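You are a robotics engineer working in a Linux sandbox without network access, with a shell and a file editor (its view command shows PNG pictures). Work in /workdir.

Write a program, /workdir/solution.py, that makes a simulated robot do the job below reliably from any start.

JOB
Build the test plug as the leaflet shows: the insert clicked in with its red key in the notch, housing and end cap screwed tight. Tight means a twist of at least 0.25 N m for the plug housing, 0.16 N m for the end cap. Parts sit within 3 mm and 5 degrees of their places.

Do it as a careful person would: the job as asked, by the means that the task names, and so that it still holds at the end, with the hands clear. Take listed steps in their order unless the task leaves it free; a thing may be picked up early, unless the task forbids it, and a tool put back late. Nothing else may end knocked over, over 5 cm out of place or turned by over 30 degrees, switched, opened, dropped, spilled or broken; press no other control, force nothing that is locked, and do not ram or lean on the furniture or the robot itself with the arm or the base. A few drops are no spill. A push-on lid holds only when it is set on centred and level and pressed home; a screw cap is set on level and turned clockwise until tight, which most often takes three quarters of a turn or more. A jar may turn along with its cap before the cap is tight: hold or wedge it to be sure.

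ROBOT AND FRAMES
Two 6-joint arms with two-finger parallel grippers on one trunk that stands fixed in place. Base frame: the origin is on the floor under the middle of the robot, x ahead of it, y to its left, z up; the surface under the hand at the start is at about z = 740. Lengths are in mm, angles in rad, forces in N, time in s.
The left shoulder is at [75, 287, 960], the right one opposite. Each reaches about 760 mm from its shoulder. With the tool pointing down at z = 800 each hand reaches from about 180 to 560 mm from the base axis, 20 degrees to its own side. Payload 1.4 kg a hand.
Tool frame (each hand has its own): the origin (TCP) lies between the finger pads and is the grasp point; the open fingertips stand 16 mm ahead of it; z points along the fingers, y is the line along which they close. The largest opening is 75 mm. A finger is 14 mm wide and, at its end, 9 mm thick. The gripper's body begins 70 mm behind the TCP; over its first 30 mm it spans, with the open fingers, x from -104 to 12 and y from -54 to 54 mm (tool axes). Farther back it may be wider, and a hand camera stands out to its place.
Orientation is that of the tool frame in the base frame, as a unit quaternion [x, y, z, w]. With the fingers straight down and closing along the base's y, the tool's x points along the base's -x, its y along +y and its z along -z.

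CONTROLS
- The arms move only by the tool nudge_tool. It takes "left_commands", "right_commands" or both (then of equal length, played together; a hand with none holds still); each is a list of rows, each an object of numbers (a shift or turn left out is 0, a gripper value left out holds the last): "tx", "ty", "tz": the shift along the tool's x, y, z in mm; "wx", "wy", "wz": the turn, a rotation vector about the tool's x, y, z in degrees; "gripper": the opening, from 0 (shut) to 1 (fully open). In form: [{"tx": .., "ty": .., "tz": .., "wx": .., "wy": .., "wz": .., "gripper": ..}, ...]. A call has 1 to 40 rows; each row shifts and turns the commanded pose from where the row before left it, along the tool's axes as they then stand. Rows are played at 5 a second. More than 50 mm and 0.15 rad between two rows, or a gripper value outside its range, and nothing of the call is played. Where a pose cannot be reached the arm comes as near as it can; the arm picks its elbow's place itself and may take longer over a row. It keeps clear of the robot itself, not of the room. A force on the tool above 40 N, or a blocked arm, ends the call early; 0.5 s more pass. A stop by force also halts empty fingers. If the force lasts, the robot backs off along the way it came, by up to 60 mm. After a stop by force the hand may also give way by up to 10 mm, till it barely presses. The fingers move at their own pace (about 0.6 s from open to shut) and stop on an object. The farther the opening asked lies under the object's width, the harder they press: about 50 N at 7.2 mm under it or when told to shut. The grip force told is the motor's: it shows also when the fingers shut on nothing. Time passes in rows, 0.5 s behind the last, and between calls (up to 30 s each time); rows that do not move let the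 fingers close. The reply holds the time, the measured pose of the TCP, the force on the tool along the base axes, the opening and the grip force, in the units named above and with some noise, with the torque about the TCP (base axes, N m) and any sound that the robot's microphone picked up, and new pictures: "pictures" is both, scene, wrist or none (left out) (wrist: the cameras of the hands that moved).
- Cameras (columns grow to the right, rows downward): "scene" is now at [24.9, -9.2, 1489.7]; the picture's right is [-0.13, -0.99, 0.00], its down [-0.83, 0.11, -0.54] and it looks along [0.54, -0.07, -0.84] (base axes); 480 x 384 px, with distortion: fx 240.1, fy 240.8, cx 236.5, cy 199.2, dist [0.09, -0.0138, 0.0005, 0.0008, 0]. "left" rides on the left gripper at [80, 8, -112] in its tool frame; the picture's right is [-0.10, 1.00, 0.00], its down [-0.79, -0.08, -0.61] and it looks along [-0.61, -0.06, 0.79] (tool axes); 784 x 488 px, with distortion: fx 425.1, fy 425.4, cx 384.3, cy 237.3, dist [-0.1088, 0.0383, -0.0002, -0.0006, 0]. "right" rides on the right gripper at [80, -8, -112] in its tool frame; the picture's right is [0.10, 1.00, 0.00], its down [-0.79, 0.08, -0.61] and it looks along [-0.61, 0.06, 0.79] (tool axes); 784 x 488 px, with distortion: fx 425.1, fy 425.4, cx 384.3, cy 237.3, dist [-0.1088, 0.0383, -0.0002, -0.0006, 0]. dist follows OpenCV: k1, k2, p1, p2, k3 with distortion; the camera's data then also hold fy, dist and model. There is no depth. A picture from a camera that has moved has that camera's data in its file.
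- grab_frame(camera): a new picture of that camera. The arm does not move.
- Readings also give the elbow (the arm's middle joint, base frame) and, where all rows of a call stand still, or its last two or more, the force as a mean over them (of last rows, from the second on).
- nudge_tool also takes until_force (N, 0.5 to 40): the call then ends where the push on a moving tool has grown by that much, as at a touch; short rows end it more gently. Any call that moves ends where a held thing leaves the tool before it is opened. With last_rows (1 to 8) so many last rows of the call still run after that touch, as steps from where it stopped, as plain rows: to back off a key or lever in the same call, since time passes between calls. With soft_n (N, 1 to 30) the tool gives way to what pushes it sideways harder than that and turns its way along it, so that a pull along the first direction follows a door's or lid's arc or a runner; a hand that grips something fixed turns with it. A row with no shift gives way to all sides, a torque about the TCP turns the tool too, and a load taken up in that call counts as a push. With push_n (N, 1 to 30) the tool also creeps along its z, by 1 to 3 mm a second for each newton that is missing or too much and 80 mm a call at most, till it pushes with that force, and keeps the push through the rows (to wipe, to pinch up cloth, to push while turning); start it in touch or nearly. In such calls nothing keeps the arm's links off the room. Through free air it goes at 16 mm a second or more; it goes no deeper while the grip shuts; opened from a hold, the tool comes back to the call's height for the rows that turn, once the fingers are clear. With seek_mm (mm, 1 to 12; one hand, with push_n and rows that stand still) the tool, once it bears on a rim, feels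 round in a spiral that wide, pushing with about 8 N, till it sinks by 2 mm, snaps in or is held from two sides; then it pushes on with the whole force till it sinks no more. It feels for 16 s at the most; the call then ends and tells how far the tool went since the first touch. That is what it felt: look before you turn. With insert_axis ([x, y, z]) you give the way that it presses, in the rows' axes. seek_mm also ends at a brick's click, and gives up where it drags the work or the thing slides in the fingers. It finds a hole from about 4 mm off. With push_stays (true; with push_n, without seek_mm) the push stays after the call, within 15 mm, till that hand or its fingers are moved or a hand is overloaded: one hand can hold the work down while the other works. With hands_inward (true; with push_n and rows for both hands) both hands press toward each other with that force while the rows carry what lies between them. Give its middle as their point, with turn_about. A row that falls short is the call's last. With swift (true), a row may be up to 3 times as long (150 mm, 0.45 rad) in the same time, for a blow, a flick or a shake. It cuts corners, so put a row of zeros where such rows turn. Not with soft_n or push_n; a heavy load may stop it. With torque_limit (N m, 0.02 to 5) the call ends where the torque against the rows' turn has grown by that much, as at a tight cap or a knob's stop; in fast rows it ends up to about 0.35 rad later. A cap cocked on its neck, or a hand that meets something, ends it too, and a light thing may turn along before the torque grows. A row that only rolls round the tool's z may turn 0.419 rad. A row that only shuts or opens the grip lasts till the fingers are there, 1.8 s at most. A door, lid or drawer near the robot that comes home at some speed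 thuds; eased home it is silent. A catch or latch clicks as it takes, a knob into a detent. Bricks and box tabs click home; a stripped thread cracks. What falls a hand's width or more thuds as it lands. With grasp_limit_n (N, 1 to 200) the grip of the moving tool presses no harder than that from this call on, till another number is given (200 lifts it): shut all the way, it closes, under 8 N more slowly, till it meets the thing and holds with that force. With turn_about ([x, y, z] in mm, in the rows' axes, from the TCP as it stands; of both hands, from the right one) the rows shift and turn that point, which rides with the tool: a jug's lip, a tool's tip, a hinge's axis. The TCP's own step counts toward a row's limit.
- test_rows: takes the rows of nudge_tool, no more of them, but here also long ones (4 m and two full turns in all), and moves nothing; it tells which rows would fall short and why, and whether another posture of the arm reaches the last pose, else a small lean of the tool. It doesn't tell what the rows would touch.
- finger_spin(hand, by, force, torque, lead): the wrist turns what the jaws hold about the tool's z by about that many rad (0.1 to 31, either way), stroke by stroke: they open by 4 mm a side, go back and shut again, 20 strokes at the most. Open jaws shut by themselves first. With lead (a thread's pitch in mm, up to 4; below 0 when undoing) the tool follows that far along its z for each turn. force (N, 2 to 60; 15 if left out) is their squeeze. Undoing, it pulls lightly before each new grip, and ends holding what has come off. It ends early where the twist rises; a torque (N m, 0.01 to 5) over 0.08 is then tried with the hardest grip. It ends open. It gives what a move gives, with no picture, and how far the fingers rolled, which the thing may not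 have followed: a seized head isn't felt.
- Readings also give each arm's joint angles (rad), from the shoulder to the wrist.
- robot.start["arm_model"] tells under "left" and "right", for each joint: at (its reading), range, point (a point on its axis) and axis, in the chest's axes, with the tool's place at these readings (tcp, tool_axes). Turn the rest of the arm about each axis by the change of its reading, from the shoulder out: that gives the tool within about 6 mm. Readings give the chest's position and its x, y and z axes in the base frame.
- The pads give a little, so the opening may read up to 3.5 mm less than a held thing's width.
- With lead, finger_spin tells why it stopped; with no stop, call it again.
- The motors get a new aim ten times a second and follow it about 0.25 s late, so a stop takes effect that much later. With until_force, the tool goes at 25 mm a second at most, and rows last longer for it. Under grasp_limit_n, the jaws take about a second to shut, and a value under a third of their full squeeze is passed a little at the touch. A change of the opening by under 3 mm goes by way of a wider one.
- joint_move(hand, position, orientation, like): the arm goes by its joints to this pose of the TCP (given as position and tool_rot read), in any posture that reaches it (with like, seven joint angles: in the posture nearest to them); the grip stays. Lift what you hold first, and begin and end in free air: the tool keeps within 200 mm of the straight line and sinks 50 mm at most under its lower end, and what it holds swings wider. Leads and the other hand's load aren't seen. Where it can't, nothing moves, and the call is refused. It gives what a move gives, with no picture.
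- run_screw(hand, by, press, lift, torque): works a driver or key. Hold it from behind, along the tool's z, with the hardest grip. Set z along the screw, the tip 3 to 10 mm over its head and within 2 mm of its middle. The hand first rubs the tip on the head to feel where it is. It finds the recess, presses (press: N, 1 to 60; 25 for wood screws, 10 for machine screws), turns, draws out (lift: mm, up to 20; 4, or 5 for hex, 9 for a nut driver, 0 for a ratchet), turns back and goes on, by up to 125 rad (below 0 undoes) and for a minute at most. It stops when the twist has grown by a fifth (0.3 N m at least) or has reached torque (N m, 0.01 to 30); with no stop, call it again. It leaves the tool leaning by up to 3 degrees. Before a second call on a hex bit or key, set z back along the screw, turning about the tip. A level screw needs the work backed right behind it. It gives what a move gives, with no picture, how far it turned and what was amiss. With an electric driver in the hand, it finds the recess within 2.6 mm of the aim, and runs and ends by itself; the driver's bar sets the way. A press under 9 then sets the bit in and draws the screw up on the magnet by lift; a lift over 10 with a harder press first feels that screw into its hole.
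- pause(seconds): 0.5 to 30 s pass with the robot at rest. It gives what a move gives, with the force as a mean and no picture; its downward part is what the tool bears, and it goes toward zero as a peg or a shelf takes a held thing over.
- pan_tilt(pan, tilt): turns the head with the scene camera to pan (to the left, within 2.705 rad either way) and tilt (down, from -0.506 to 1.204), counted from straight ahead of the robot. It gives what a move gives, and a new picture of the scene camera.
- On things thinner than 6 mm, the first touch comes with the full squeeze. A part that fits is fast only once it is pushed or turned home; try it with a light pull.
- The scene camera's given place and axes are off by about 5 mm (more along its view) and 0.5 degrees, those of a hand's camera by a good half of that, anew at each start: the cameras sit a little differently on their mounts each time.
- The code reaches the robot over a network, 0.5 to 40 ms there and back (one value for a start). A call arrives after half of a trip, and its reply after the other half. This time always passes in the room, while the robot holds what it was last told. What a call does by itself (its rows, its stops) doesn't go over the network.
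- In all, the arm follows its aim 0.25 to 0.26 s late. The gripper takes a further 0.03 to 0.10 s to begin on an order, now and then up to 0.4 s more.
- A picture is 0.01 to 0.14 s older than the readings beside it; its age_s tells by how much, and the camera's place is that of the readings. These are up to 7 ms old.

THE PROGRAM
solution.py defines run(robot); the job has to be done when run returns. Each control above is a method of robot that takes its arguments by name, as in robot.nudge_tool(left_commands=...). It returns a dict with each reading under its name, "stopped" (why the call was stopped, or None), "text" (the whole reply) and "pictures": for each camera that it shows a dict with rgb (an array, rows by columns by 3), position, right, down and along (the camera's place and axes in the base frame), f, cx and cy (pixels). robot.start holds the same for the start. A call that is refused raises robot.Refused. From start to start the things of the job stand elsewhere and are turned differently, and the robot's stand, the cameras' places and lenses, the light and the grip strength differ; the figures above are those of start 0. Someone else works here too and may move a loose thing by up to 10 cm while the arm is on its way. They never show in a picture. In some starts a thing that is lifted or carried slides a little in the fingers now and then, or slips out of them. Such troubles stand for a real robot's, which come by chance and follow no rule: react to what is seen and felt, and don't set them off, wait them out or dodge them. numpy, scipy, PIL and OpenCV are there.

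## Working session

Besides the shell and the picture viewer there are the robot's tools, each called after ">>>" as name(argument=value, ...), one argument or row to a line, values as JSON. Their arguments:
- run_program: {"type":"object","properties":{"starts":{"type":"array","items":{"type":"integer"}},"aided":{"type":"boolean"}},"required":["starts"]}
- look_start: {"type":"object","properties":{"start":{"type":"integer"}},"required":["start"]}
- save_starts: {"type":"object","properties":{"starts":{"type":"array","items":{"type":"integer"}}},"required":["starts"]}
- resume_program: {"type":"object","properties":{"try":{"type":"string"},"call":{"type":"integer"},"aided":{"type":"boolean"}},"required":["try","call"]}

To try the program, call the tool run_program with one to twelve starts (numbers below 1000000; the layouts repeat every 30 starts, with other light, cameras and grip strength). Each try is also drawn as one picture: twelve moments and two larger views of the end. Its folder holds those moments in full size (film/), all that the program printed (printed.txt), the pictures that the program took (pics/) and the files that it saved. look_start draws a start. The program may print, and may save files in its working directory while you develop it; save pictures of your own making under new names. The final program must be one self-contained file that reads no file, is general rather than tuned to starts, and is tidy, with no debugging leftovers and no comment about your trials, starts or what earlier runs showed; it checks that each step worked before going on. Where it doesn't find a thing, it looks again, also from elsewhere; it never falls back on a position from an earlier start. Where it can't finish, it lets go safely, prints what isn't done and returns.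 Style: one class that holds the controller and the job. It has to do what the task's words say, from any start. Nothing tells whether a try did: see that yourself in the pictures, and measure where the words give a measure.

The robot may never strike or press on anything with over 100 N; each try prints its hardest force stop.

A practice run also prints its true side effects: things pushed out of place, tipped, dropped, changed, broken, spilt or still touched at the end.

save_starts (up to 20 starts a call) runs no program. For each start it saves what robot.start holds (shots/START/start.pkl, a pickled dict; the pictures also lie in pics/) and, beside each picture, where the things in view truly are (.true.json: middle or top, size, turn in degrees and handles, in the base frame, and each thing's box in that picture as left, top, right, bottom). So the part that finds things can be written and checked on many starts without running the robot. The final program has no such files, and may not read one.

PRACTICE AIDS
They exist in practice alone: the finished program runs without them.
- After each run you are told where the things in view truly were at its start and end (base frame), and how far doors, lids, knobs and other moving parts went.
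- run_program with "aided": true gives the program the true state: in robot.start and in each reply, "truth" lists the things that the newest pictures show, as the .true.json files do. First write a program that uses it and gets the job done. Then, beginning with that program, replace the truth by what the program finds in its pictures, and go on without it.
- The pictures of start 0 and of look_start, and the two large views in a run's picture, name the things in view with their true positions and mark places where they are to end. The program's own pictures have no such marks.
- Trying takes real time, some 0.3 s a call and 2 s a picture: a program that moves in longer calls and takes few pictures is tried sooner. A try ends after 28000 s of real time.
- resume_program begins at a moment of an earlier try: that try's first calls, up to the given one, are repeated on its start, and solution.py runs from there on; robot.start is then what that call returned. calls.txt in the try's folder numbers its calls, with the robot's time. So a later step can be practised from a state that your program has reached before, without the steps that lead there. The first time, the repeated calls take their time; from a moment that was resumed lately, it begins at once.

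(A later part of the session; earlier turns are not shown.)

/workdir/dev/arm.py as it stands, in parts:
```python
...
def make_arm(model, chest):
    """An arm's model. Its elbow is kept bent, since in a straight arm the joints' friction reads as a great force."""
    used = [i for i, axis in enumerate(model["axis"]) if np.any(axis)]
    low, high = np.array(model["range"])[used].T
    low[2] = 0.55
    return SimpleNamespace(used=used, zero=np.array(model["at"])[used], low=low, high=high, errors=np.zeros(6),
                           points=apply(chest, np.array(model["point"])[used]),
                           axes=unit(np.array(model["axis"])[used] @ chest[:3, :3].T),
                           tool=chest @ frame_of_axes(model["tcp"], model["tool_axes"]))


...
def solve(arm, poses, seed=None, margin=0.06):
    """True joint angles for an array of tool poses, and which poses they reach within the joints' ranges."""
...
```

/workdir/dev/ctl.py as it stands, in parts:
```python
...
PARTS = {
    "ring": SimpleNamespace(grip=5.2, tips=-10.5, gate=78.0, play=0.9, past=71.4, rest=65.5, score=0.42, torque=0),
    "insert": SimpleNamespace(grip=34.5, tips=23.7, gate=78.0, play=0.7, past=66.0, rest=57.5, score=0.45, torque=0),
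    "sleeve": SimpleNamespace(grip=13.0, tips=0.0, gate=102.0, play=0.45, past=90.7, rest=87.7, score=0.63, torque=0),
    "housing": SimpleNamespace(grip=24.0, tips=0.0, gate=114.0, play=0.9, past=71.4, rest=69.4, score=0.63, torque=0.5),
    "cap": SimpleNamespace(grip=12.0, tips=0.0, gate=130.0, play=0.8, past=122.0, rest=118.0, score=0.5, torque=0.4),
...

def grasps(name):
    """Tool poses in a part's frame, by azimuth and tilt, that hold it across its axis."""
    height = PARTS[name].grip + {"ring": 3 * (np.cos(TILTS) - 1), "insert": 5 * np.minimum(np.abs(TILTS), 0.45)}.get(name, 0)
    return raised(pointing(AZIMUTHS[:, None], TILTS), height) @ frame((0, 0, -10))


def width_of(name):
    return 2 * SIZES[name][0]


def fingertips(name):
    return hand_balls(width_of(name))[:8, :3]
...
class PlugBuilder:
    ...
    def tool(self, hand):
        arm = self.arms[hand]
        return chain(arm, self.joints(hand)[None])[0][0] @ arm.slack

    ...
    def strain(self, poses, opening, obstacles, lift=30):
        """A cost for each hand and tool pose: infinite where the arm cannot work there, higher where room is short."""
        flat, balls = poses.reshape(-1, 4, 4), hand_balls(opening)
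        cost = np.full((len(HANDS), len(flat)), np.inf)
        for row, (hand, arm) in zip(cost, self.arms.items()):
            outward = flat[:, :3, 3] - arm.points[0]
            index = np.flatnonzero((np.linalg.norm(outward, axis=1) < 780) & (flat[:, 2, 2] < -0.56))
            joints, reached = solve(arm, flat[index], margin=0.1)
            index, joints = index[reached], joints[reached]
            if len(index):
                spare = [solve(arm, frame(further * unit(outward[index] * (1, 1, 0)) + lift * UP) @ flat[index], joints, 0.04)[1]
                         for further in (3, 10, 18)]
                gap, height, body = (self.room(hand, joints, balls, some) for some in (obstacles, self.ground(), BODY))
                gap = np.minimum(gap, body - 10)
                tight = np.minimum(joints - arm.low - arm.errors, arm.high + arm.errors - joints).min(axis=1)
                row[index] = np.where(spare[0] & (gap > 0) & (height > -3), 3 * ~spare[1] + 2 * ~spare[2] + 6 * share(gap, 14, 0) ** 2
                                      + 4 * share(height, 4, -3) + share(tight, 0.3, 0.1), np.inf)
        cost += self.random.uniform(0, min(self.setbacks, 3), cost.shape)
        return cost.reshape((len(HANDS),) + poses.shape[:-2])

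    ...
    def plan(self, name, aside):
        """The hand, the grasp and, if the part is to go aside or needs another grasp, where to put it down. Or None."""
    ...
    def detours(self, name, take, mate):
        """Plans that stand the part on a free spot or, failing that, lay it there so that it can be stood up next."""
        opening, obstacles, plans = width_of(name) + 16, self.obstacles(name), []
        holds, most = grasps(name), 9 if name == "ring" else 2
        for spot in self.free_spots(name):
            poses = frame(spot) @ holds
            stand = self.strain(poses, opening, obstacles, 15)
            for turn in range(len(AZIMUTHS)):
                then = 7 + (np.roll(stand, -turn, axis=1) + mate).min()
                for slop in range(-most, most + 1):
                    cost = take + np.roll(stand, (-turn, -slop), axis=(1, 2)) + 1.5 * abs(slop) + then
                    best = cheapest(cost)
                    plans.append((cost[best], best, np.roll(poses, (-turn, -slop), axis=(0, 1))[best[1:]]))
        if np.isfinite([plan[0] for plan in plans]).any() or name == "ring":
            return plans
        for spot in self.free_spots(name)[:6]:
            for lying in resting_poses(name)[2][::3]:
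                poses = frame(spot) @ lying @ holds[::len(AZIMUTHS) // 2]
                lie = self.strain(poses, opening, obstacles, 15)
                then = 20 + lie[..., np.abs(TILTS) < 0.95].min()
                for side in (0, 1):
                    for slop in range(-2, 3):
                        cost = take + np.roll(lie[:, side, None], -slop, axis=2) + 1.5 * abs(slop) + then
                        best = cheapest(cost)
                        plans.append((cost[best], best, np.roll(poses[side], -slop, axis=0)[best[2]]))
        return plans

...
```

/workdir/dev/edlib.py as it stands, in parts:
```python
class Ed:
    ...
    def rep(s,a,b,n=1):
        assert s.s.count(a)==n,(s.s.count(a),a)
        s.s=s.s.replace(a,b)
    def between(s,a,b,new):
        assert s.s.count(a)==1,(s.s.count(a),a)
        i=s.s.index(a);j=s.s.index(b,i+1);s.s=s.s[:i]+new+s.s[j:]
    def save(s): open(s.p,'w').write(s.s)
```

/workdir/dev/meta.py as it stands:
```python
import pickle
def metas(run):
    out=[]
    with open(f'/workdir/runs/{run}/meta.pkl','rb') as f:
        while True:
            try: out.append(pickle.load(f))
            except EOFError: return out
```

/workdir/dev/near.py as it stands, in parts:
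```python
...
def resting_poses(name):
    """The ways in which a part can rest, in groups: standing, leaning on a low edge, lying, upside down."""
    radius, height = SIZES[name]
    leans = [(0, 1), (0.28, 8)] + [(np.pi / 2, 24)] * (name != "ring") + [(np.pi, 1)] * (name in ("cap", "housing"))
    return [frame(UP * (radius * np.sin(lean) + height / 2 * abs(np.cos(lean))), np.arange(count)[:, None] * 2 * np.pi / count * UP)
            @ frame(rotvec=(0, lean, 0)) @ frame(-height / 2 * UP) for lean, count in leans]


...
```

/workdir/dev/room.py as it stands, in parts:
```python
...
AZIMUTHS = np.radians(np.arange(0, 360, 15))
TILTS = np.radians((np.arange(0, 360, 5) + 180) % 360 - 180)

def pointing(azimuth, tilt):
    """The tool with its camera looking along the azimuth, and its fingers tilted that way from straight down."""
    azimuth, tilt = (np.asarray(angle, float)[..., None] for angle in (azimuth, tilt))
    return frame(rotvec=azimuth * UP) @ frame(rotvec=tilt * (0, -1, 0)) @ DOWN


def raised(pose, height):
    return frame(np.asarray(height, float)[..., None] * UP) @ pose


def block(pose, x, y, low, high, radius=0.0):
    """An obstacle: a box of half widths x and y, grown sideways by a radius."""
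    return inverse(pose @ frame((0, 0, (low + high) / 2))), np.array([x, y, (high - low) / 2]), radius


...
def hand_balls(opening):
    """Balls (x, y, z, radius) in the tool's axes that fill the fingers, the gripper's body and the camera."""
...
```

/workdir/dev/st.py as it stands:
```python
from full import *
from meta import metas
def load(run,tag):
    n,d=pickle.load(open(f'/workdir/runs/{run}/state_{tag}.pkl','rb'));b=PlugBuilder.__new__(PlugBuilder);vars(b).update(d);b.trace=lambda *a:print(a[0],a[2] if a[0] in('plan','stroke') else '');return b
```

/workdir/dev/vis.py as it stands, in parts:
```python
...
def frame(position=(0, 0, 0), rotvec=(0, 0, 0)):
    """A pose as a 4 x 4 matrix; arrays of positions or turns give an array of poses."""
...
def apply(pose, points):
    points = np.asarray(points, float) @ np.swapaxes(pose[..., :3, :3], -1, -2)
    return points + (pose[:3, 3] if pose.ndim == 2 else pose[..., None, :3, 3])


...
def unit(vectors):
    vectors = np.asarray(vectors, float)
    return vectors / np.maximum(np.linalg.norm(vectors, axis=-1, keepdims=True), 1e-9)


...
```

>>> run_program(
  starts=[151,170,180,182,164,167,172,176,178,179,161,163],
  aided=true,
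)

```text
start 151: the program ran to its end; ended at 3025 s after 509 calls; force stops 0; side effects: none; picture: runs/057_start151/film.png
truly, at the start (base frame, mm): sealing ring middle [422.0, -170.0, 757.0], turned -137.0 degrees; spacer sleeve middle [245.0, -207.0, 751.0], turned -64.0 degrees; contact insert middle [398.0, 104.0, 765.0], turned -14.0 degrees; plug housing middle [493.0, -42.0, 776.0], turned -113.0 degrees; end cap middle [337.0, -300.0, 755.0], turned -128.0 degrees; leaflet middle [500.0, -370.0, 873.0], turned -138.0 degrees; peg board middle [422.0, -170.0, 747.0], turned -137.0 degrees
truly, at the end (base frame, mm): sealing ring middle [228.0, -102.0, 761.0], turned -13.0 degrees; spacer sleeve middle [245.0, -207.0, 751.0], turned -64.0 degrees; contact insert middle [398.0, 104.0, 765.0], turned -14.0 degrees; plug housing middle [493.0, -42.0, 776.0], turned -113.0 degrees; end cap middle [337.0, -300.0, 755.0], turned -128.0 degrees; terminal block middle [216.0, -721.0, 753.0], turned -140.0 degrees; bench bin middle [247.0, -757.0, 782.0], turned -135.0 degrees; leaflet middle [500.0, -370.0, 873.0], turned -138.0 degrees; terminal block middle [279.0, -793.0, 753.0], turned -130.0 degrees
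Not done: ring, insert, sleeve, housing, cap (the ring was not found).

start 170: the program ran to its end; ended at 1030 s after 257 calls; force stops 0; side effects: none; picture: runs/057_start170/film.png
truly, at the start (base frame, mm): sealing ring middle [507.0, -7.0, 757.0], turned -140.0 degrees; spacer sleeve middle [327.0, -168.0, 751.0], turned 103.0 degrees; contact insert middle [631.0, 64.0, 771.0], turned -162.0 degrees; plug housing middle [323.0, 7.0, 771.0], turned 61.0 degrees; end cap middle [592.0, 191.0, 750.0], turned -64.0 degrees; peg board middle [507.0, -7.0, 747.0], turned -140.0 degrees; leaflet middle [625.0, -199.0, 873.0], turned -132.0 degrees
truly, at the end (base frame, mm): sealing ring middle [424.0, 71.0, 804.0], turned 176.0 degrees; plug housing middle [424.0, 71.0, 837.0], turned -22.0 degrees; end cap middle [424.0, 71.0, 866.0], turned -108.0 degrees; terminal block middle [322.0, -614.0, 753.0], turned -140.0 degrees; bench bin middle [354.0, -650.0, 782.0], turned -135.0 degrees; terminal block middle [386.0, -687.0, 753.0], turned -130.0 degrees

start 180: the program ran to its end; ended at 1170 s after 286 calls; force stops 0; side effects: none; picture: runs/057_start180/film.png
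truly, at the start (base frame, mm): sealing ring middle [604.0, -39.0, 757.0], turned -133.0 degrees; spacer sleeve middle [419.0, -38.0, 751.0], turned 118.0 degrees; contact insert middle [634.0, 113.0, 765.0], turned 165.0 degrees; plug housing middle [380.0, -144.0, 771.0], turned 150.0 degrees; end cap middle [421.0, -227.0, 750.0], turned 65.0 degrees; peg board middle [604.0, -39.0, 747.0], turned -133.0 degrees
truly, at the end (base frame, mm): sealing ring middle [495.0, 71.0, 804.0], turned -74.0 degrees; plug housing middle [495.0, 71.0, 837.0], turned -177.0 degrees; end cap middle [495.0, 71.0, 866.0], turned 124.0 degrees; terminal block middle [393.0, -614.0, 753.0], turned -140.0 degrees; bench bin middle [424.0, -650.0, 782.0], turned -135.0 degrees; terminal block middle [456.0, -687.0, 753.0], turned -130.0 degrees

start 182: the program ran to its end; ended at 478 s after 98 calls; force stops 0; side effects: none; picture: runs/057_start182/film.png
truly, at the start (base frame, mm): sealing ring middle [523.0, 170.0, 757.0], turned -45.0 degrees; spacer sleeve middle [486.0, 21.0, 751.0], turned -19.0 degrees; contact insert middle [689.0, -73.0, 765.0], turned -172.0 degrees; plug housing middle [412.0, 332.0, 771.0], turned -51.0 degrees; end cap middle [315.0, 101.0, 750.0], turned 65.0 degrees; peg board middle [523.0, 170.0, 747.0], turned -45.0 degrees
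truly, at the end (base frame, mm): sealing ring middle [424.0, 71.0, 804.0], turned -176.0 degrees; spacer sleeve middle [486.0, 21.0, 751.0], turned -19.0 degrees; contact insert middle [717.0, -3.0, 765.0], turned -171.0 degrees; plug housing middle [412.0, 332.0, 771.0], turned -51.0 degrees; end cap middle [315.0, 101.0, 750.0], turned 65.0 degrees
Not done: insert, sleeve, housing, cap (neither hand can get at the insert).

start 164: the program ran to its end; ended at 1162 s after 283 calls; force stops 0; side effects: none; picture: runs/057_start164/film.png
truly, at the start (base frame, mm): sealing ring middle [577.0, -3.0, 757.0], turned -141.0 degrees; spacer sleeve middle [439.0, -196.0, 751.0], turned -140.0 degrees; contact insert middle [691.0, 222.0, 765.0], turned -64.0 degrees; plug housing middle [501.0, 229.0, 771.0], turned 150.0 degrees; end cap middle [624.0, 154.0, 750.0], turned -98.0 degrees; peg board middle [577.0, -3.0, 747.0], turned -141.0 degrees
truly, at the end (base frame, mm): sealing ring middle [459.0, 106.0, 804.0], turned 172.0 degrees; plug housing middle [460.0, 106.0, 837.0], turned -115.0 degrees; end cap middle [460.0, 106.0, 866.0], turned -145.0 degrees; terminal block middle [357.0, -579.0, 753.0], turned -140.0 degrees; bench bin middle [389.0, -615.0, 782.0], turned -135.0 degrees; terminal block middle [421.0, -651.0, 753.0], turned -130.0 degrees

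start 167: the program ran to its end; ended at 1024 s after 219 calls; force stops 0; side effects: none; picture: runs/057_start167/film.png
truly, at the start (base frame, mm): sealing ring middle [523.0, -170.0, 757.0], turned -135.0 degrees; spacer sleeve middle [605.0, -190.0, 751.0], turned -91.0 degrees; contact insert middle [524.0, -78.0, 765.0], turned -73.0 degrees; plug housing middle [352.0, -134.0, 771.0], turned 84.0 degrees; end cap middle [692.0, -28.0, 750.0], turned -24.0 degrees; peg board middle [523.0, -170.0, 747.0], turned -135.0 degrees
truly, at the end (base frame, mm): sealing ring middle [424.0, -71.0, 804.0], turned 3.0 degrees; spacer sleeve middle [424.0, -71.0, 841.0], turned -118.0 degrees; plug housing middle [424.0, -71.0, 837.0], turned -48.0 degrees; end cap middle [692.0, -28.0, 750.0], turned -24.0 degrees; terminal block middle [322.0, -756.0, 753.0], turned -140.0 degrees; bench bin middle [354.0, -792.0, 782.0], turned -135.0 degrees
Not done: cap (neither hand can get at the cap).

start 172: the program ran to its end; ended at 1220 s after 301 calls; force stops 0; side effects: none; picture: runs/057_start172/film.png
truly, at the start (base frame, mm): sealing ring middle [523.0, 99.0, 757.0], turned -45.0 degrees; spacer sleeve middle [327.0, 149.0, 751.0], turned -69.0 degrees; contact insert middle [513.0, 202.0, 753.0], turned 133.0 degrees; plug housing middle [682.0, -168.0, 771.0], turned 109.0 degrees; end cap middle [480.0, 39.0, 750.0], turned 161.0 degrees; peg board middle [523.0, 99.0, 747.0], turned -45.0 degrees; leaflet middle [609.0, 281.0, 873.0], turned -45.0 degrees
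truly, at the end (base frame, mm): sealing ring middle [425.0, 0.0, 804.0], turned -47.0 degrees; plug housing middle [424.0, 0.0, 837.0], turned -55.0 degrees; end cap middle [424.0, 0.0, 866.0], turned -50.0 degrees; insulating tape middle [368.0, 721.0, 749.0], turned -45.0 degrees

start 176: the program ran to its end; ended at 994 s after 274 calls; force stops 0; side effects: none; picture: runs/057_start176/film.png
truly, at the start (base frame, mm): sealing ring middle [523.0, -99.0, 757.0], turned -135.0 degrees; spacer sleeve middle [679.0, 79.0, 751.0], turned 24.0 degrees; contact insert middle [449.0, -211.0, 771.0], turned 19.0 degrees; plug housing middle [618.0, 156.0, 771.0], turned 23.0 degrees; end cap middle [344.0, -55.0, 750.0], turned 115.0 degrees; peg board middle [523.0, -99.0, 747.0], turned -135.0 degrees
truly, at the end (base frame, mm): sealing ring middle [425.0, 0.0, 804.0], turned 58.0 degrees; plug housing middle [424.0, 0.0, 837.0], turned -37.0 degrees; end cap middle [424.0, 0.0, 866.0], turned 144.0 degrees; terminal block middle [322.0, -685.0, 753.0], turned -140.0 degrees; bench bin middle [354.0, -721.0, 782.0], turned -135.0 degrees; terminal block middle [386.0, -757.0, 753.0], turned -130.0 degrees

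start 178: the program did not end by itself; ended at 118 s after 25 calls; force stops 0; side effects: none; picture: runs/057_start178/film.png
truly, at the start (base frame, mm): sealing ring middle [612.0, -77.0, 757.0], turned -140.0 degrees; spacer sleeve middle [433.0, -123.0, 751.0], turned -88.0 degrees; contact insert middle [479.0, -71.0, 765.0], turned 163.0 degrees; plug housing middle [354.0, -20.0, 771.0], turned 1.0 degrees; end cap middle [686.0, -42.0, 756.0], turned 29.0 degrees; peg board middle [612.0, -77.0, 747.0], turned -140.0 degrees
truly, at the end (base frame, mm): sealing ring middle [612.0, -77.0, 757.0], turned -140.0 degrees; spacer sleeve middle [433.0, -123.0, 751.0], turned -88.0 degrees; contact insert middle [479.0, -71.0, 765.0], turned 163.0 degrees; plug housing middle [333.0, 66.0, 771.0], turned -1.0 degrees; end cap middle [686.0, -42.0, 756.0], turned 29.0 degrees; peg board middle [612.0, -77.0, 747.0], turned -140.0 degrees; leaflet middle [729.0, -234.0, 873.0], turned -137.0 degrees

start 179: the program ran to its end; ended at 1033 s after 256 calls; force stops 0; side effects: none; picture: runs/057_start179/film.png
truly, at the start (base frame, mm): sealing ring middle [523.0, -28.0, 757.0], turned -135.0 degrees; spacer sleeve middle [571.0, 138.0, 751.0], turned 13.0 degrees; contact insert middle [326.0, -2.0, 765.0], turned -85.0 degrees; plug housing middle [674.0, 25.0, 771.0], turned -75.0 degrees; end cap middle [486.0, 126.0, 750.0], turned -28.0 degrees; peg board middle [523.0, -28.0, 747.0], turned -135.0 degrees
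truly, at the end (base frame, mm): sealing ring middle [424.0, 71.0, 804.0], turned -82.0 degrees; plug housing middle [424.0, 71.0, 837.0], turned -131.0 degrees; end cap middle [424.0, 71.0, 866.0], turned 134.0 degrees; terminal block middle [322.0, -614.0, 753.0], turned -140.0 degrees; bench bin middle [354.0, -651.0, 782.0], turned -135.0 degrees; terminal block middle [385.0, -687.0, 753.0], turned -130.0 degrees

start 161: the program ran to its end; ended at 1120 s after 286 calls; force stops 0; side effects: none; picture: runs/057_start161/film.png
truly, at the start (base frame, mm): sealing ring middle [492.0, -6.0, 757.0], turned -139.0 degrees; spacer sleeve middle [602.0, -33.0, 751.0], turned -54.0 degrees; contact insert middle [552.0, -90.0, 765.0], turned -128.0 degrees; plug housing middle [398.0, -44.0, 777.0], turned -33.0 degrees; end cap middle [353.0, -96.0, 755.0], turned 29.0 degrees; peg board middle [492.0, -6.0, 747.0], turned -139.0 degrees
truly, at the end (base frame, mm): sealing ring middle [460.0, 106.0, 804.0], turned -170.0 degrees; plug housing middle [460.0, 106.0, 837.0], turned -29.0 degrees; end cap middle [460.0, 106.0, 866.0], turned 74.0 degrees; terminal block middle [357.0, -579.0, 753.0], turned -140.0 degrees; bench bin middle [389.0, -615.0, 782.0], turned -135.0 degrees; terminal block middle [421.0, -651.0, 753.0], turned -130.0 degrees

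start 163: the program ran to its end; ended at 1067 s after 265 calls; force stops 0; side effects: none; picture: runs/057_start163/film.png
truly, at the start (base frame, mm): sealing ring middle [500.0, -178.0, 757.0], turned -135.0 degrees; spacer sleeve middle [450.0, -152.0, 751.0], turned 159.0 degrees; contact insert middle [340.0, -57.0, 765.0], turned -40.0 degrees; plug housing middle [685.0, -8.0, 771.0], turned -138.0 degrees; end cap middle [359.0, -278.0, 754.0], turned -54.0 degrees; leaflet middle [550.0, -402.0, 873.0], turned -140.0 degrees; peg board middle [500.0, -178.0, 747.0], turned -135.0 degrees
truly, at the end (base frame, mm): plug housing middle [389.0, -106.0, 837.0], turned -145.0 degrees; end cap middle [389.0, -106.0, 866.0], turned -83.0 degrees; terminal block middle [286.0, -791.0, 753.0], turned -140.0 degrees; leaflet middle [550.0, -402.0, 873.0], turned -140.0 degrees; bench bin middle [318.0, -827.0, 782.0], turned -135.0 degrees
```

```bash
cd /workdir; cat runs/057_start178/out.txt | cut -c1-200; cat runs/057_start178/printed.txt | tail; tail -3 runs/057_start178/calls.txt; echo; sed -n '/== cap/,$p' runs/057_start167/out.txt | cut -c1-150 | head -12; echo; sed -n '/== insert/,$p' runs/057_start182/out.txt | cut -c1-150 | head -14; echo; grep -v "twin\|again" runs/057_start151/out.txt | cut -c1-190 | head -60; grep END runs/057*/out.txt; free -m
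```

```text
== ring call 3 t 12 setbacks 0
12 examine l h 0.39/1.00 [341.2  -6.9 761.1] [-13.7  55.6]  f0.81/0.99 f0.74/1.00 f0.80/1.00
12 twin l s 0.32/0.91 [397.3 -10.7 746. ] [15.1 11. ] 
12 examine l h 0.76/0.78 [341.5  61.7 740.4] [ 0.  -0.1] 
12 twin l s 0.47/1.00 [328.7  37.3 744.9] [ 4.6 19.8] 
14 examine l h 0.68/1.00 [342.2  63.8 739.7] [ 0.4 -0.1] 
14 twin l s 0.47/1.00 [367.6  60.  749.3] [10.5 13.7] 
16 examine l s 0.76/1.00 [ 442.7 -129.1  742.2] [0.5 0.6] 
16 twin l h 0.55/1.00 [ 472.1 -137.4  747.6] [ 15.7 -16.3] 
25 examine r r 0.71/1.00 [611.2 -99.  753.7] [-0.2 -0.1]  f0.78/0.97 f0.77/0.90 f0.78/0.92
23 112.5 s grab_frame
24 117.9 s nudge_tool
25 117.9 s grab_frame

== cap call 172 t 769 setbacks 0
176 examine r c 0.78/1.00 [695.8  -3.7 740.5] [0.7 0.9] 
176 plan cap inf left az 0 tilt 0 
176 ERROR neither hand can get at the cap
== cap call 178 t 799 setbacks 1
182 examine r c 0.77/1.00 [695.5  -3.9 740.8] [-0.6 -0.1] 
182 plan cap inf left az 0 tilt 0 
182 ERROR neither hand can get at the cap
== cap call 184 t 831 setbacks 2
188 examine r c 0.78/1.00 [696.   -4.2 741.1] [ 0.1 -0.2] 
188 plan cap inf left az 0 tilt 0 
188 ERROR neither hand can get at the cap

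== insert call 45 t 136 setbacks 0
49 examine r i 0.21/0.86 [646.2 -31.6 739.6] [-0.1 -1.2] 
49 examine r i 0.89/0.49 [722.   -7.8 738. ] [-3.9 -0.9] 
55 examine r i 0.74/1.00 [719.1  -6.3 738.7] [-1.4 -0.5] 
55 plan insert inf left az 0 tilt 0 
55 ERROR neither hand can get at the insert
== insert call 57 t 181 setbacks 1
61 examine r i 0.77/1.00 [719.6  -8.2 738.6] [-0.8  0.2] 
61 plan insert inf left az 0 tilt 0 
61 ERROR neither hand can get at the insert
== insert call 63 t 225 setbacks 2
67 examine r i 0.79/1.00 [719.5  -8.3 738.9] [-1.   0.4] 
67 plan insert inf left az 0 tilt 0 
67 ERROR neither hand can get at the insert

== ring call 3 t 11 setbacks 0
12 examine l h 0.84/1.00 [500.8 -43.  746.4] [-10.8  11.3]  f0.82/1.00 f0.83/0.98 f0.82/0.95
14 examine l s 0.72/1.00 [ 246.5 -208.5  742.6] [0.8 0.3] 
23 examine r r 0.73/1.00 [ 415.  -176.8  752.7] [0.3 0.6]  f0.80/0.92 f0.75/0.92 f0.84/0.91
23 plan ring 0.1 right az 315 tilt 0 
25 pick ring r r 0.72/1.00 [ 413.6 -177.1  752.4] [0.3 0.3] 
27 pick ring r r 0.69/1.00 [ 413.2 -176.6  751.6] [0.1 1.1] 
29 pick ring r r 0.64/1.00 [ 412.2 -175.8  752.3] [ 0.3 -0. ] 
   ! 34 ['stopped in row 10 (right hand): the held thing left the tool; the commanded pose is now the measured one']
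34 ERROR the ring slipped out of the fingers
== ring call 36 t 126 setbacks 1
43 survey ring m 0.30 s 0.31/1.00 rel [-17.4 -58.9  20.5] mid [369.1  -4.4 764.2] tilt 65 TRUE ([228.0, -102.0, 761.0], 90)  f0.92/0.67 f0.91/0.69 f0.90/0.71
47 examine l r 0.27/1.00 [ 216.2 -119.3  746.3] [15.8  0.3] 
47 examine l r 0.27/1.00 [ 181.6 -109.   746.2] [ 13.3 -14.3] 
50 examine r r 0.27/1.00 [222.8 -96.9 746.1] [19.1  0.8] 
50 examine r r 0.34/1.00 [148.9 -15.2 744.9] [-12.5   8.4] 
54 examine r r 0.23/1.00 [220.8 -82.6 746.1] [  0.5 -16. ] 
54 examine r r 0.28/1.00 [165.7 -79.8 740.4] [4.  4.2] 
56 examine r r 0.37/1.00 [195.2 -40.2 745. ] [ 16.7 -13.6] 
56 examine r r 0.36/1.00 [182.6   2.8 746.9] [-14.4  10.9] 
60 examine r r 0.27/1.00 [225.1 -88.9 748.6] [14.3 10.3] 
60 examine r r 0.25/0.85 [212.8 -95.4 746.8] [12.5 11.8] 
62 examine r r 0.16/1.00 [236.8 -94.6 746. ] [-10.8 -11.9] 
62 examine r r 0.17/1.00 [238.5 -95.  746.4] [ -9.7 -13. ] 
66 examine l r 0.23/1.00 [185.9 -95.5 747. ] [16.6  3.1] 
66 examine l r 0.24/1.00 [171.6 -97.  741.7] [0.9 2.9] 
68 examine l r 0.22/1.00 [ 216.2 -119.   746.4] [-0.3 14.8] 
68 examine l r 0.21/1.00 [ 212.  -119.2  740.2] [-1.1  0.5] 
68 ERROR the ring was not found
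== ring call 70 t 378 setbacks 2
76 survey ring m 0.32 s 0.32/0.77 rel [ 7.9 85.4 21.7] mid [249.1 -93.6 765.7] tilt 56 TRUE ([228.0, -102.0, 761.0], 90)  f0.89/0.71 f0.87/0.73 f0.91/0.70
80 examine l r 0.26/1.00 [ 219.4 -115.8  745.9] [ 11.6 -13.9] 
80 examine l r 0.27/1.00 [ 171.9 -110.9  741.5] [-0.4  0.6] 
83 examine r r 0.27/1.00 [215.9 -85.8 747.9] [ 14.1 -13.4] 
83 examine r r 0.33/1.00 [145.4 -14.7 745.1] [-15.8   7.4] 
87 examine r r 0.29/1.00 [192.7 -76.7 746.7] [15.3  7.4] 
87 examine r r 0.30/1.00 [194.2 -78.3 747.5] [17.8  5.7] 
89 examine r r 0.18/0.79 [ 242.7 -120.4  746.9] [-0.1 15.7] 
89 examine r r 0.17/1.00 [248.1 -85.8 747.9] [-2.3 15.8] 
93 examine r r 0.22/1.00 [220.6 -82.7 746.8] [ 12.7 -10.9] 
93 examine r r 0.22/1.00 [220.5 -82.3 746.1] [  9.7 -12.2] 
95 examine r r 0.28/1.00 [222.7 -97.4 746.2] [14.  10.7] 
95 examine r r 0.27/0.97 [220.2 -86.9 747.8] [10.   9.9] 
99 examine l r 0.22/1.00 [172.1 -98.1 740.8] [ 0.  -0.9] 
99 examine l r 0.21/1.00 [170.6 -98.5 740.3] [ 0.9 -0.3] 
101 examine l r 0.23/1.00 [172.8 -95.9 741.2] [0.9 0.1] 
101 examine l r 0.25/1.00 [ 216.7 -119.4  747.4] [-4.3 14.6] 
103 examine l r 0.13/1.00 [247.1  -4.6 746.1] [  0.4 -15.8] 
103 examine l r 0.21/0.80 [231.6 -96.2 746.7] [-10.7 -11.9] 
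105 examine l r 0.12/1.00 [259.4   2.1 740.9] [ 1.  -0.5] 
105 examine l r 0.93/0.09 [ 223.3 -123.2  746.6] [-0.2 16.8] 
107 examine l r 0.25/1.00 [ 186.1 -106.7  746.6] [17.9  0.2] 
107 examine l r 0.26/1.00 [ 210.3 -120.6  745.8] [10.4  8.7] 
110 examine r r 0.09/1.00 [ 440.3 -162.1  745.7] [-0.8  0.7] 
110 examine r r 0.13/0.82 [392.  -56.6 741.7] [-0.3 -0. ] 
112 examine r r 0.10/1.00 [ 404.1 -112.8  746.2] [-12.2 -11. ] 
112 examine r r 0.13/1.00 [371.4 -75.6 741.4] [ 1.2 -0.5] 
115 examine l r 0.22/1.00 [ 205.9 -118.3  740.4] [ 2.1 -0.1] 
115 examine l r 0.24/1.00 [201.2 -89.9 747.8] [ 13.2 -12.5] 
117 examine l r 0.22/1.00 [ 201.9 -117.2  739.7] [ 1.6 -4.3] 
runs/057_start151/out.txt:END t 3026 real 3264
runs/057_start161/out.txt:END t 1120 real 1726
runs/057_start163/out.txt:END t 1067 real 1684
runs/057_start164/out.txt:END t 1162 real 1721
runs/057_start167/out.txt:END t 1024 real 1580
runs/057_start170/out.txt:END t 1030 real 1594
runs/057_start172/out.txt:END t 1220 real 1797
runs/057_start176/out.txt:END t 994 real 1598
runs/057_start179/out.txt:END t 1033 real 1626
runs/057_start180/out.txt:END t 1170 real 1694
runs/057_start182/out.txt:END t 478 real 995
               total        used        free      shared  buff/cache   available
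Mem:            3987         420        3443          13         391        3566
Swap:              0           0           0
```

```bash
cd /workdir; cat > dev/treach.py <<'EOF'
from st import *
b=load('057_start170','insert');arm=b.arms['right'];arm.errors[:]=0
ground=[block(frame(),2000,2000,0,TABLE)];base=arm.points[0]*(1,1,0)
print(arm.points,arm.tool[:3,3])
R=np.arange(640,800,2.)
for name in ('cap','insert','sleeve','housing','ring'):
  for side in (0,10,20,30):
    best=(0,)
    for tilt in range(30,85,5):
      for az in range(-90,91,15):
        for sg in (1,-1) if side else (1,):
          t=np.radians(tilt);h=PARTS[name].grip+{'ring':3*(np.cos(t)-1),'insert':2.25}.get(name,0)
          G=raised(pointing(np.radians(az),t),h)@frame(rotvec=(sg*np.radians(side),0,0))@frame((0,0,-10))
          P=frame(base+np.outer(R,(1,0,0))+TABLE*UP)@G
          if (apply(P[0],hand_balls(width_of(name)+16)[8:,:3])[:,2]-hand_balls(0)[8:,3]).min()<TABLE-3: continue
          q,ok=solve(arm,P,margin=0.07)
          if ok.any(): best=max(best,(R[ok].max(),tilt,az,sg*side,np.round(q[np.flatnonzero(ok)[-1]],2).tolist()))
    print(name,best,flush=True)
EOF
timeout 550 python3 dev/treach.py
```

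```text
[[  60.  -299.9  919.1]
 [  75.5 -287.3  960. ]
 [ 100.  -267.5 1222.1]
 [ 293.4 -110.6 1262.1]
 [ 323.2  -86.4 1187.5]
 [ 292.  -111.5 1152.8]] [ 246.  -112.9 1022.5]
cap (np.float64(704.0), 55, 0, 0, [-0.0, 1.42, 0.66, 0.1, 1.57, 0.0])
cap (np.float64(708.0), 55, 15, 10, [-0.0, 1.45, 0.62, 0.11, 1.53, -0.15])
cap (np.float64(700.0), 50, 30, 20, [0.0, 1.42, 0.64, 0.16, 1.51, -0.32])
cap (np.float64(712.0), 50, 45, 30, [-0.0, 1.45, 0.62, 0.09, 1.45, -0.48])
insert (np.float64(732.0), 65, 0, 0, [-0.0, 1.44, 0.66, -0.09, 1.57, 0.0])
insert (np.float64(734.0), 65, 15, 10, [-0.01, 1.46, 0.63, -0.09, 1.5, -0.11])
insert (np.float64(726.0), 60, 30, 20, [-0.01, 1.43, 0.63, -0.0, 1.45, -0.26])
insert (np.float64(732.0), 60, 45, 30, [-0.03, 1.46, 0.62, -0.05, 1.37, -0.38])
sleeve (np.float64(706.0), 55, 0, 0, [-0.0, 1.44, 0.62, 0.12, 1.57, 0.0])
sleeve (np.float64(708.0), 55, 15, 10, [-0.0, 1.44, 0.62, 0.11, 1.53, -0.15])
sleeve (np.float64(700.0), 50, 30, 20, [0.0, 1.42, 0.64, 0.16, 1.51, -0.32])
sleeve (np.float64(712.0), 50, 45, 30, [-0.0, 1.45, 0.62, 0.09, 1.45, -0.48])
housing (np.float64(720.0), 60, 0, 0, [-0.0, 1.44, 0.63, 0.02, 1.57, 0.0])
housing (np.float64(722.0), 60, 15, 10, [-0.01, 1.45, 0.62, 0.01, 1.51, -0.13])
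housing (np.float64(714.0), 55, 30, 20, [-0.01, 1.43, 0.63, 0.08, 1.48, -0.29])
housing (np.float64(722.0), 55, 45, 30, [-0.01, 1.45, 0.63, 0.02, 1.41, -0.43])
ring (np.float64(690.0), 50, 0, 0, [-0.0, 1.43, 0.62, 0.22, 1.57, 0.0])
ring (np.float64(692.0), 50, 15, 10, [0.0, 1.42, 0.63, 0.2, 1.55, -0.16])
ring (np.float64(686.0), 45, 30, 20, [0.02, 1.42, 0.63, 0.25, 1.55, -0.35])
ring (0,)
```

```bash
cd /workdir; cat > dev/e14.py <<'EOF'
from edlib import Ed
a=Ed('arm.py');a.rep('low[2] = 0.55','low[2] = 0.5');a.save()
r=Ed('room.py');r.rep('TILTS = np.radians((np.arange(0, 360, 5) + 180) % 360 - 180)','TILTS = np.radians((4.8 * np.arange(75) + 180) % 360 - 180)');r.save()
n=Ed('near.py')
n.rep('''    leans = [(0, 1), (0.28, 8)] + [(np.pi / 2, 24)] * (name != "ring") + [(np.pi, 1)] * (name in ("cap", "housing"))
''','''    leans = [(0, 1), (0.28, 8), (np.pi / 2, 24)] + {"ring": [(0.7, 16), (1.15, 24)], "cap": [(np.pi, 1)], "housing": [(np.pi, 1)]}.get(name, [])
''')
n.rep('standing, leaning on a low edge, lying, upside down."""','standing, leaning on a low edge, lying, and the ways of its own."""')
n.save()
e=Ed('ctl.py')
e.between('def grasps(name):','def width_of','''def grasps(name):
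    """Tool poses in a part's frame, by azimuth and tilt, that hold it across its axis.

    The flat grasps that reach farthest are set higher, to keep the hand's camera off the bench.
    """
    rise = {"ring": 3 * (np.cos(TILTS) - 1), "insert": 5 * np.minimum(np.abs(TILTS), 0.45)}.get(
        name, np.interp(np.degrees(np.abs(TILTS)), (50, 57, 63, 70), (0, 4.5, 4.5, 0)))
    return raised(pointing(AZIMUTHS[:, None], TILTS), PARTS[name].grip + rise) @ frame((0, 0, -10))


''')
e.rep('(flat[:, 2, 2] < -0.56)','(flat[:, 2, 2] < -0.45)')
e.rep('3 * ~spare[1] + 2 * ~spare[2]','4 * ~spare[1] + 2 * ~spare[2]')
e.rep('np.roll(poses, (-turn, -slop), axis=(0, 1))[best[1:]]))','poses[(best[1] + turn) % len(AZIMUTHS), (best[2] + slop) % len(TILTS)]))')
e.rep('np.roll(poses[side], -slop, axis=0)[best[2]]))','poses[side, (best[2] + slop) % len(TILTS)]))')
e.save()
EOF
python3 dev/e14.py; cat > dev/tfar.py <<'EOF'
from st import *
import resource
for run,tag,name in (('057_start167','cap','cap'),('057_start182','insert','insert')):
    b=load(run,tag)
    for a in b.arms.values(): a.low[2]=0.5
    for d in (690,700,705,710,715,720,725,730):
        p=np.array([60,-300,740])+d*unit(np.array([635.8,296.3,0]))
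        b.known[name]=b.loose[name]=frame(p);b.trace=lambda t,v,x:print(name,d,'%.1f'%x[1],x[2],'az %.0f tilt %.0f'%x[3:5],None if x[5] is None else (x[5][:3,3],x[5][2,2]),flush=True);b.plan(name,False)
print(resource.getrusage(0).ru_maxrss//1024)
EOF
export OMP_NUM_THREADS=1; (python3 dev/tfar.py > /tmp/a.txt 2>&1 & timeout 560 python3 dev/tplan.py > /tmp/b.txt 2>&1; wait); cat /tmp/a.txt /tmp/b.txt | sed 's/left/l/g;s/right/r/g'
```

```text
cap 690 11.0 r az 15 tilt 53 (array([ 332.1, -142.7,  759.8]), np.float64(-0.6045991148623746))
cap 700 15.1 r az 15 tilt 58 (array([ 332.1, -142.7,  759.8]), np.float64(-0.6045991148623746))
cap 705 15.4 l az 330 tilt 58 (array([ 330.2, -128.1,  759.8]), np.float64(-0.6045991148623746))
cap 710 19.6 l az 330 tilt 58 (array([ 330.2, -128.1,  759.8]), np.float64(-0.6045991148623746))
cap 715 20.0 l az 330 tilt 58 (array([ 330.2, -128.1,  759.8]), np.float64(-0.6045991148623746))
cap 720 inf l az 0 tilt 0 None
cap 725 inf l az 0 tilt 0 None
cap 730 inf l az 0 tilt 0 None
insert 690 8.9 r az 30 tilt 58 (array([345.2, 151.8, 782.1]), np.float64(-0.5358267949789967))
insert 700 9.1 r az 30 tilt 62 (array([345. , 151.4, 781.4]), np.float64(-0.4632960351198616))
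insert 705 9.1 r az 30 tilt 62 (array([345. , 151.4, 781.4]), np.float64(-0.4632960351198616))
insert 710 9.1 r az 30 tilt 62 (array([345. , 151.4, 781.4]), np.float64(-0.4632960351198616))
insert 715 11.1 r az 30 tilt 62 (array([345. , 151.4, 781.4]), np.float64(-0.4632960351198616))
insert 720 11.4 l az 345 tilt 62 (array([349.5, 168. , 781.4]), np.float64(-0.4632960351198616))
insert 725 13.0 l az 330 tilt 62 (array([349.5, 168. , 781.4]), np.float64(-0.4632960351198616))
insert 730 17.3 l az 330 tilt 62 (array([349.5, 168. , 781.4]), np.float64(-0.4632960351198616))
101
0 r 25 l t43 PUT | i 9 l t34 PUT | s 1 l t-10 | h 2 l t19 | (l t3 n13) | c 9 r t0 PUT | (l t5 n11) 16s
1 r 0 r t0 | i 0 l t0 | s 0 r t0 | h 0 r t0 | (l t0 n16) | c 0 r t0 | (l t0 n16) 5s
2 r 0 l t0 | i 9 r t53 PUT | s 12 l t14 | h -0 l t0 | (l t0 n15) | c -0 l t0 | (l t0 n15) 14s
3 r 0 r t0 | i 2 r t0 | s 0 l t0 | h 1 l t-5 | (l t0 n15) | c 0 r t0 | (l t0 n15) 5s
4 r 0 r t0 | i 1 r t10 | s 3 r t-14 | h -0 l t0 | (l t0 n16) | c 0 r t0 | (l t0 n16) 5s
5 r 0 r t0 | i 3 r t24 | s 3 r t24 | h -0 r t0 | (r t0 n16) | c 0 r t0 | (r t0 n16) 5s
6 r 1 r t0 | i 7 l t29 PUT | s -0 l t0 | h 0 l t0 | (l t1 n16) | c 0 r t0 | (l t1 n16) 10s
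7 r 3 l t24 | i 2 r t19 | s 9 l t53 PUT | h -0 l t0 | (l t0 n16) | c 2 r t-10 | (l t0 n16) 9s
8 r 1 r t-10 | i 15 r t-62 PUT | s 2 r t-10 | h 2 r t-10 | (l t0 n16) | c 2 l t-14 | (l t0 n16) 9s
9 r 1 r t0 | i 8 r t58 PUT | s -0 r t0 | h 8 r t48 PUT | (r t0 n16) | c 2 r t0 | (r t0 n16) 12s
10 r 0 r t0 | i 0 l t0 | s 0 l t0 | h 0 r t0 | (l t0 n16) | c 8 l t34 PUT | (l t0 n16) 9s
11 r 2 l t19 | i 4 r t29 | s 8 r t34 PUT | h 0 l t0 | (l t0 n15) | c 1 l t5 | (l t0 n15) 9s
12 r 1 r t5 | i 4 l t19 | s 2 r t19 | h -0 r t0 | (r t0 n15) | c 0 r t0 | (r t0 n15) 5s
13 r 0 r t0 | i 2 r t0 | s 0 r t0 | h 9 r t58 PUT | (r t0 n15) | c -0 r t0 | (r t0 n15) 9s
14 r 14 l t29 | i 8 l t43 PUT | s 7 r t0 PUT | h -0 l t0 | (l t0 n16) | c 4 l t29 | (l t1 n15) 15s
15 r 0 r t0 | i 4 l t29 | s 8 r t34 PUT | h 0 l t0 | (l t0 n15) | c 0 r t0 | (l t0 n15) 8s
16 r 0 r t0 | i 5 l t-10 | s -0 r t0 | h 0 l t0 | (l t1 n16) | c 0 r t0 | (r t0 n16) 5s
17 r 0 r t0 | i 2 r t14 | s 3 r t24 | h 0 r t0 | (r t0 n15) | c 11 r t53 PUT | (r t0 n15) 9s
18 r 7 l t29 | i 0 l t0 | s 1 l t0 | h 3 l t24 | (l t0 n16) | c 7 r t0 PUT | (l t0 n16) 8s
19 r 6 l t29 | i 0 l t0 | s 4 l t29 | h 2 l t-14 | (l t0 n15) | c -0 l t0 | (l t0 n15) 5s
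20 r 2 l t19 | i 8 l t38 PUT | s 2 l t-10 | h -0 l t0 | (l t0 n16) | c 2 l t19 | (l t0 n16) 9s
21 r 2 r t19 | i 1 r t0 | s -0 r t0 | h 0 r t0 | (r t0 n16) | c -0 r t0 | (r t0 n16) 5s
22 r 1 l t0 | i 23 l t115 PUT | s -0 l t0 | h 8 r t43 PUT | (l t1 n16) | c 7 l t-14 | (l t2 n15) 19s
23 r 2 r t14 | i 4 r t29 | s 0 r t0 | h 0 r t0 | (r t0 n16) | c 3 r t24 | (r t0 n16) 5s
24 r 3 l t24 | i 4 l t24 | s 6 l t29 | h 0 l t0 | (l t0 n15) | c 0 l t0 | (l t0 n15) 5s
25 r 0 r t0 | i 0 r t0 | s -0 r t0 | h 0 r t0 | (r t0 n16) | c 8 r t-34 PUT | (r t0 n16) 9s
26 r 1 r t0 | i 0 r t0 | s 9 l t53 PUT | h 4 l t29 | (l t1 n16) | c 0 l t0 | (l t2 n15) 10s
27 r 0 r t0 | i 4 l t29 | s 0 l t0 | h -0 r t0 | (l t0 n16) | c 5 r t24 | (l t0 n16) 5s
28 r 25 r t29 | i 3 l t24 | s 2 r t-14 | h 0 l t0 | (l t1 n15) | c 9 r t53 PUT | (l t2 n14) 13s
29 r 4 l t24 | i -0 l t0 | s 2 l t19 | h 9 l t53 PUT | (l t0 n15) | c 7 l t-14 | (l t0 n15) 9s
```

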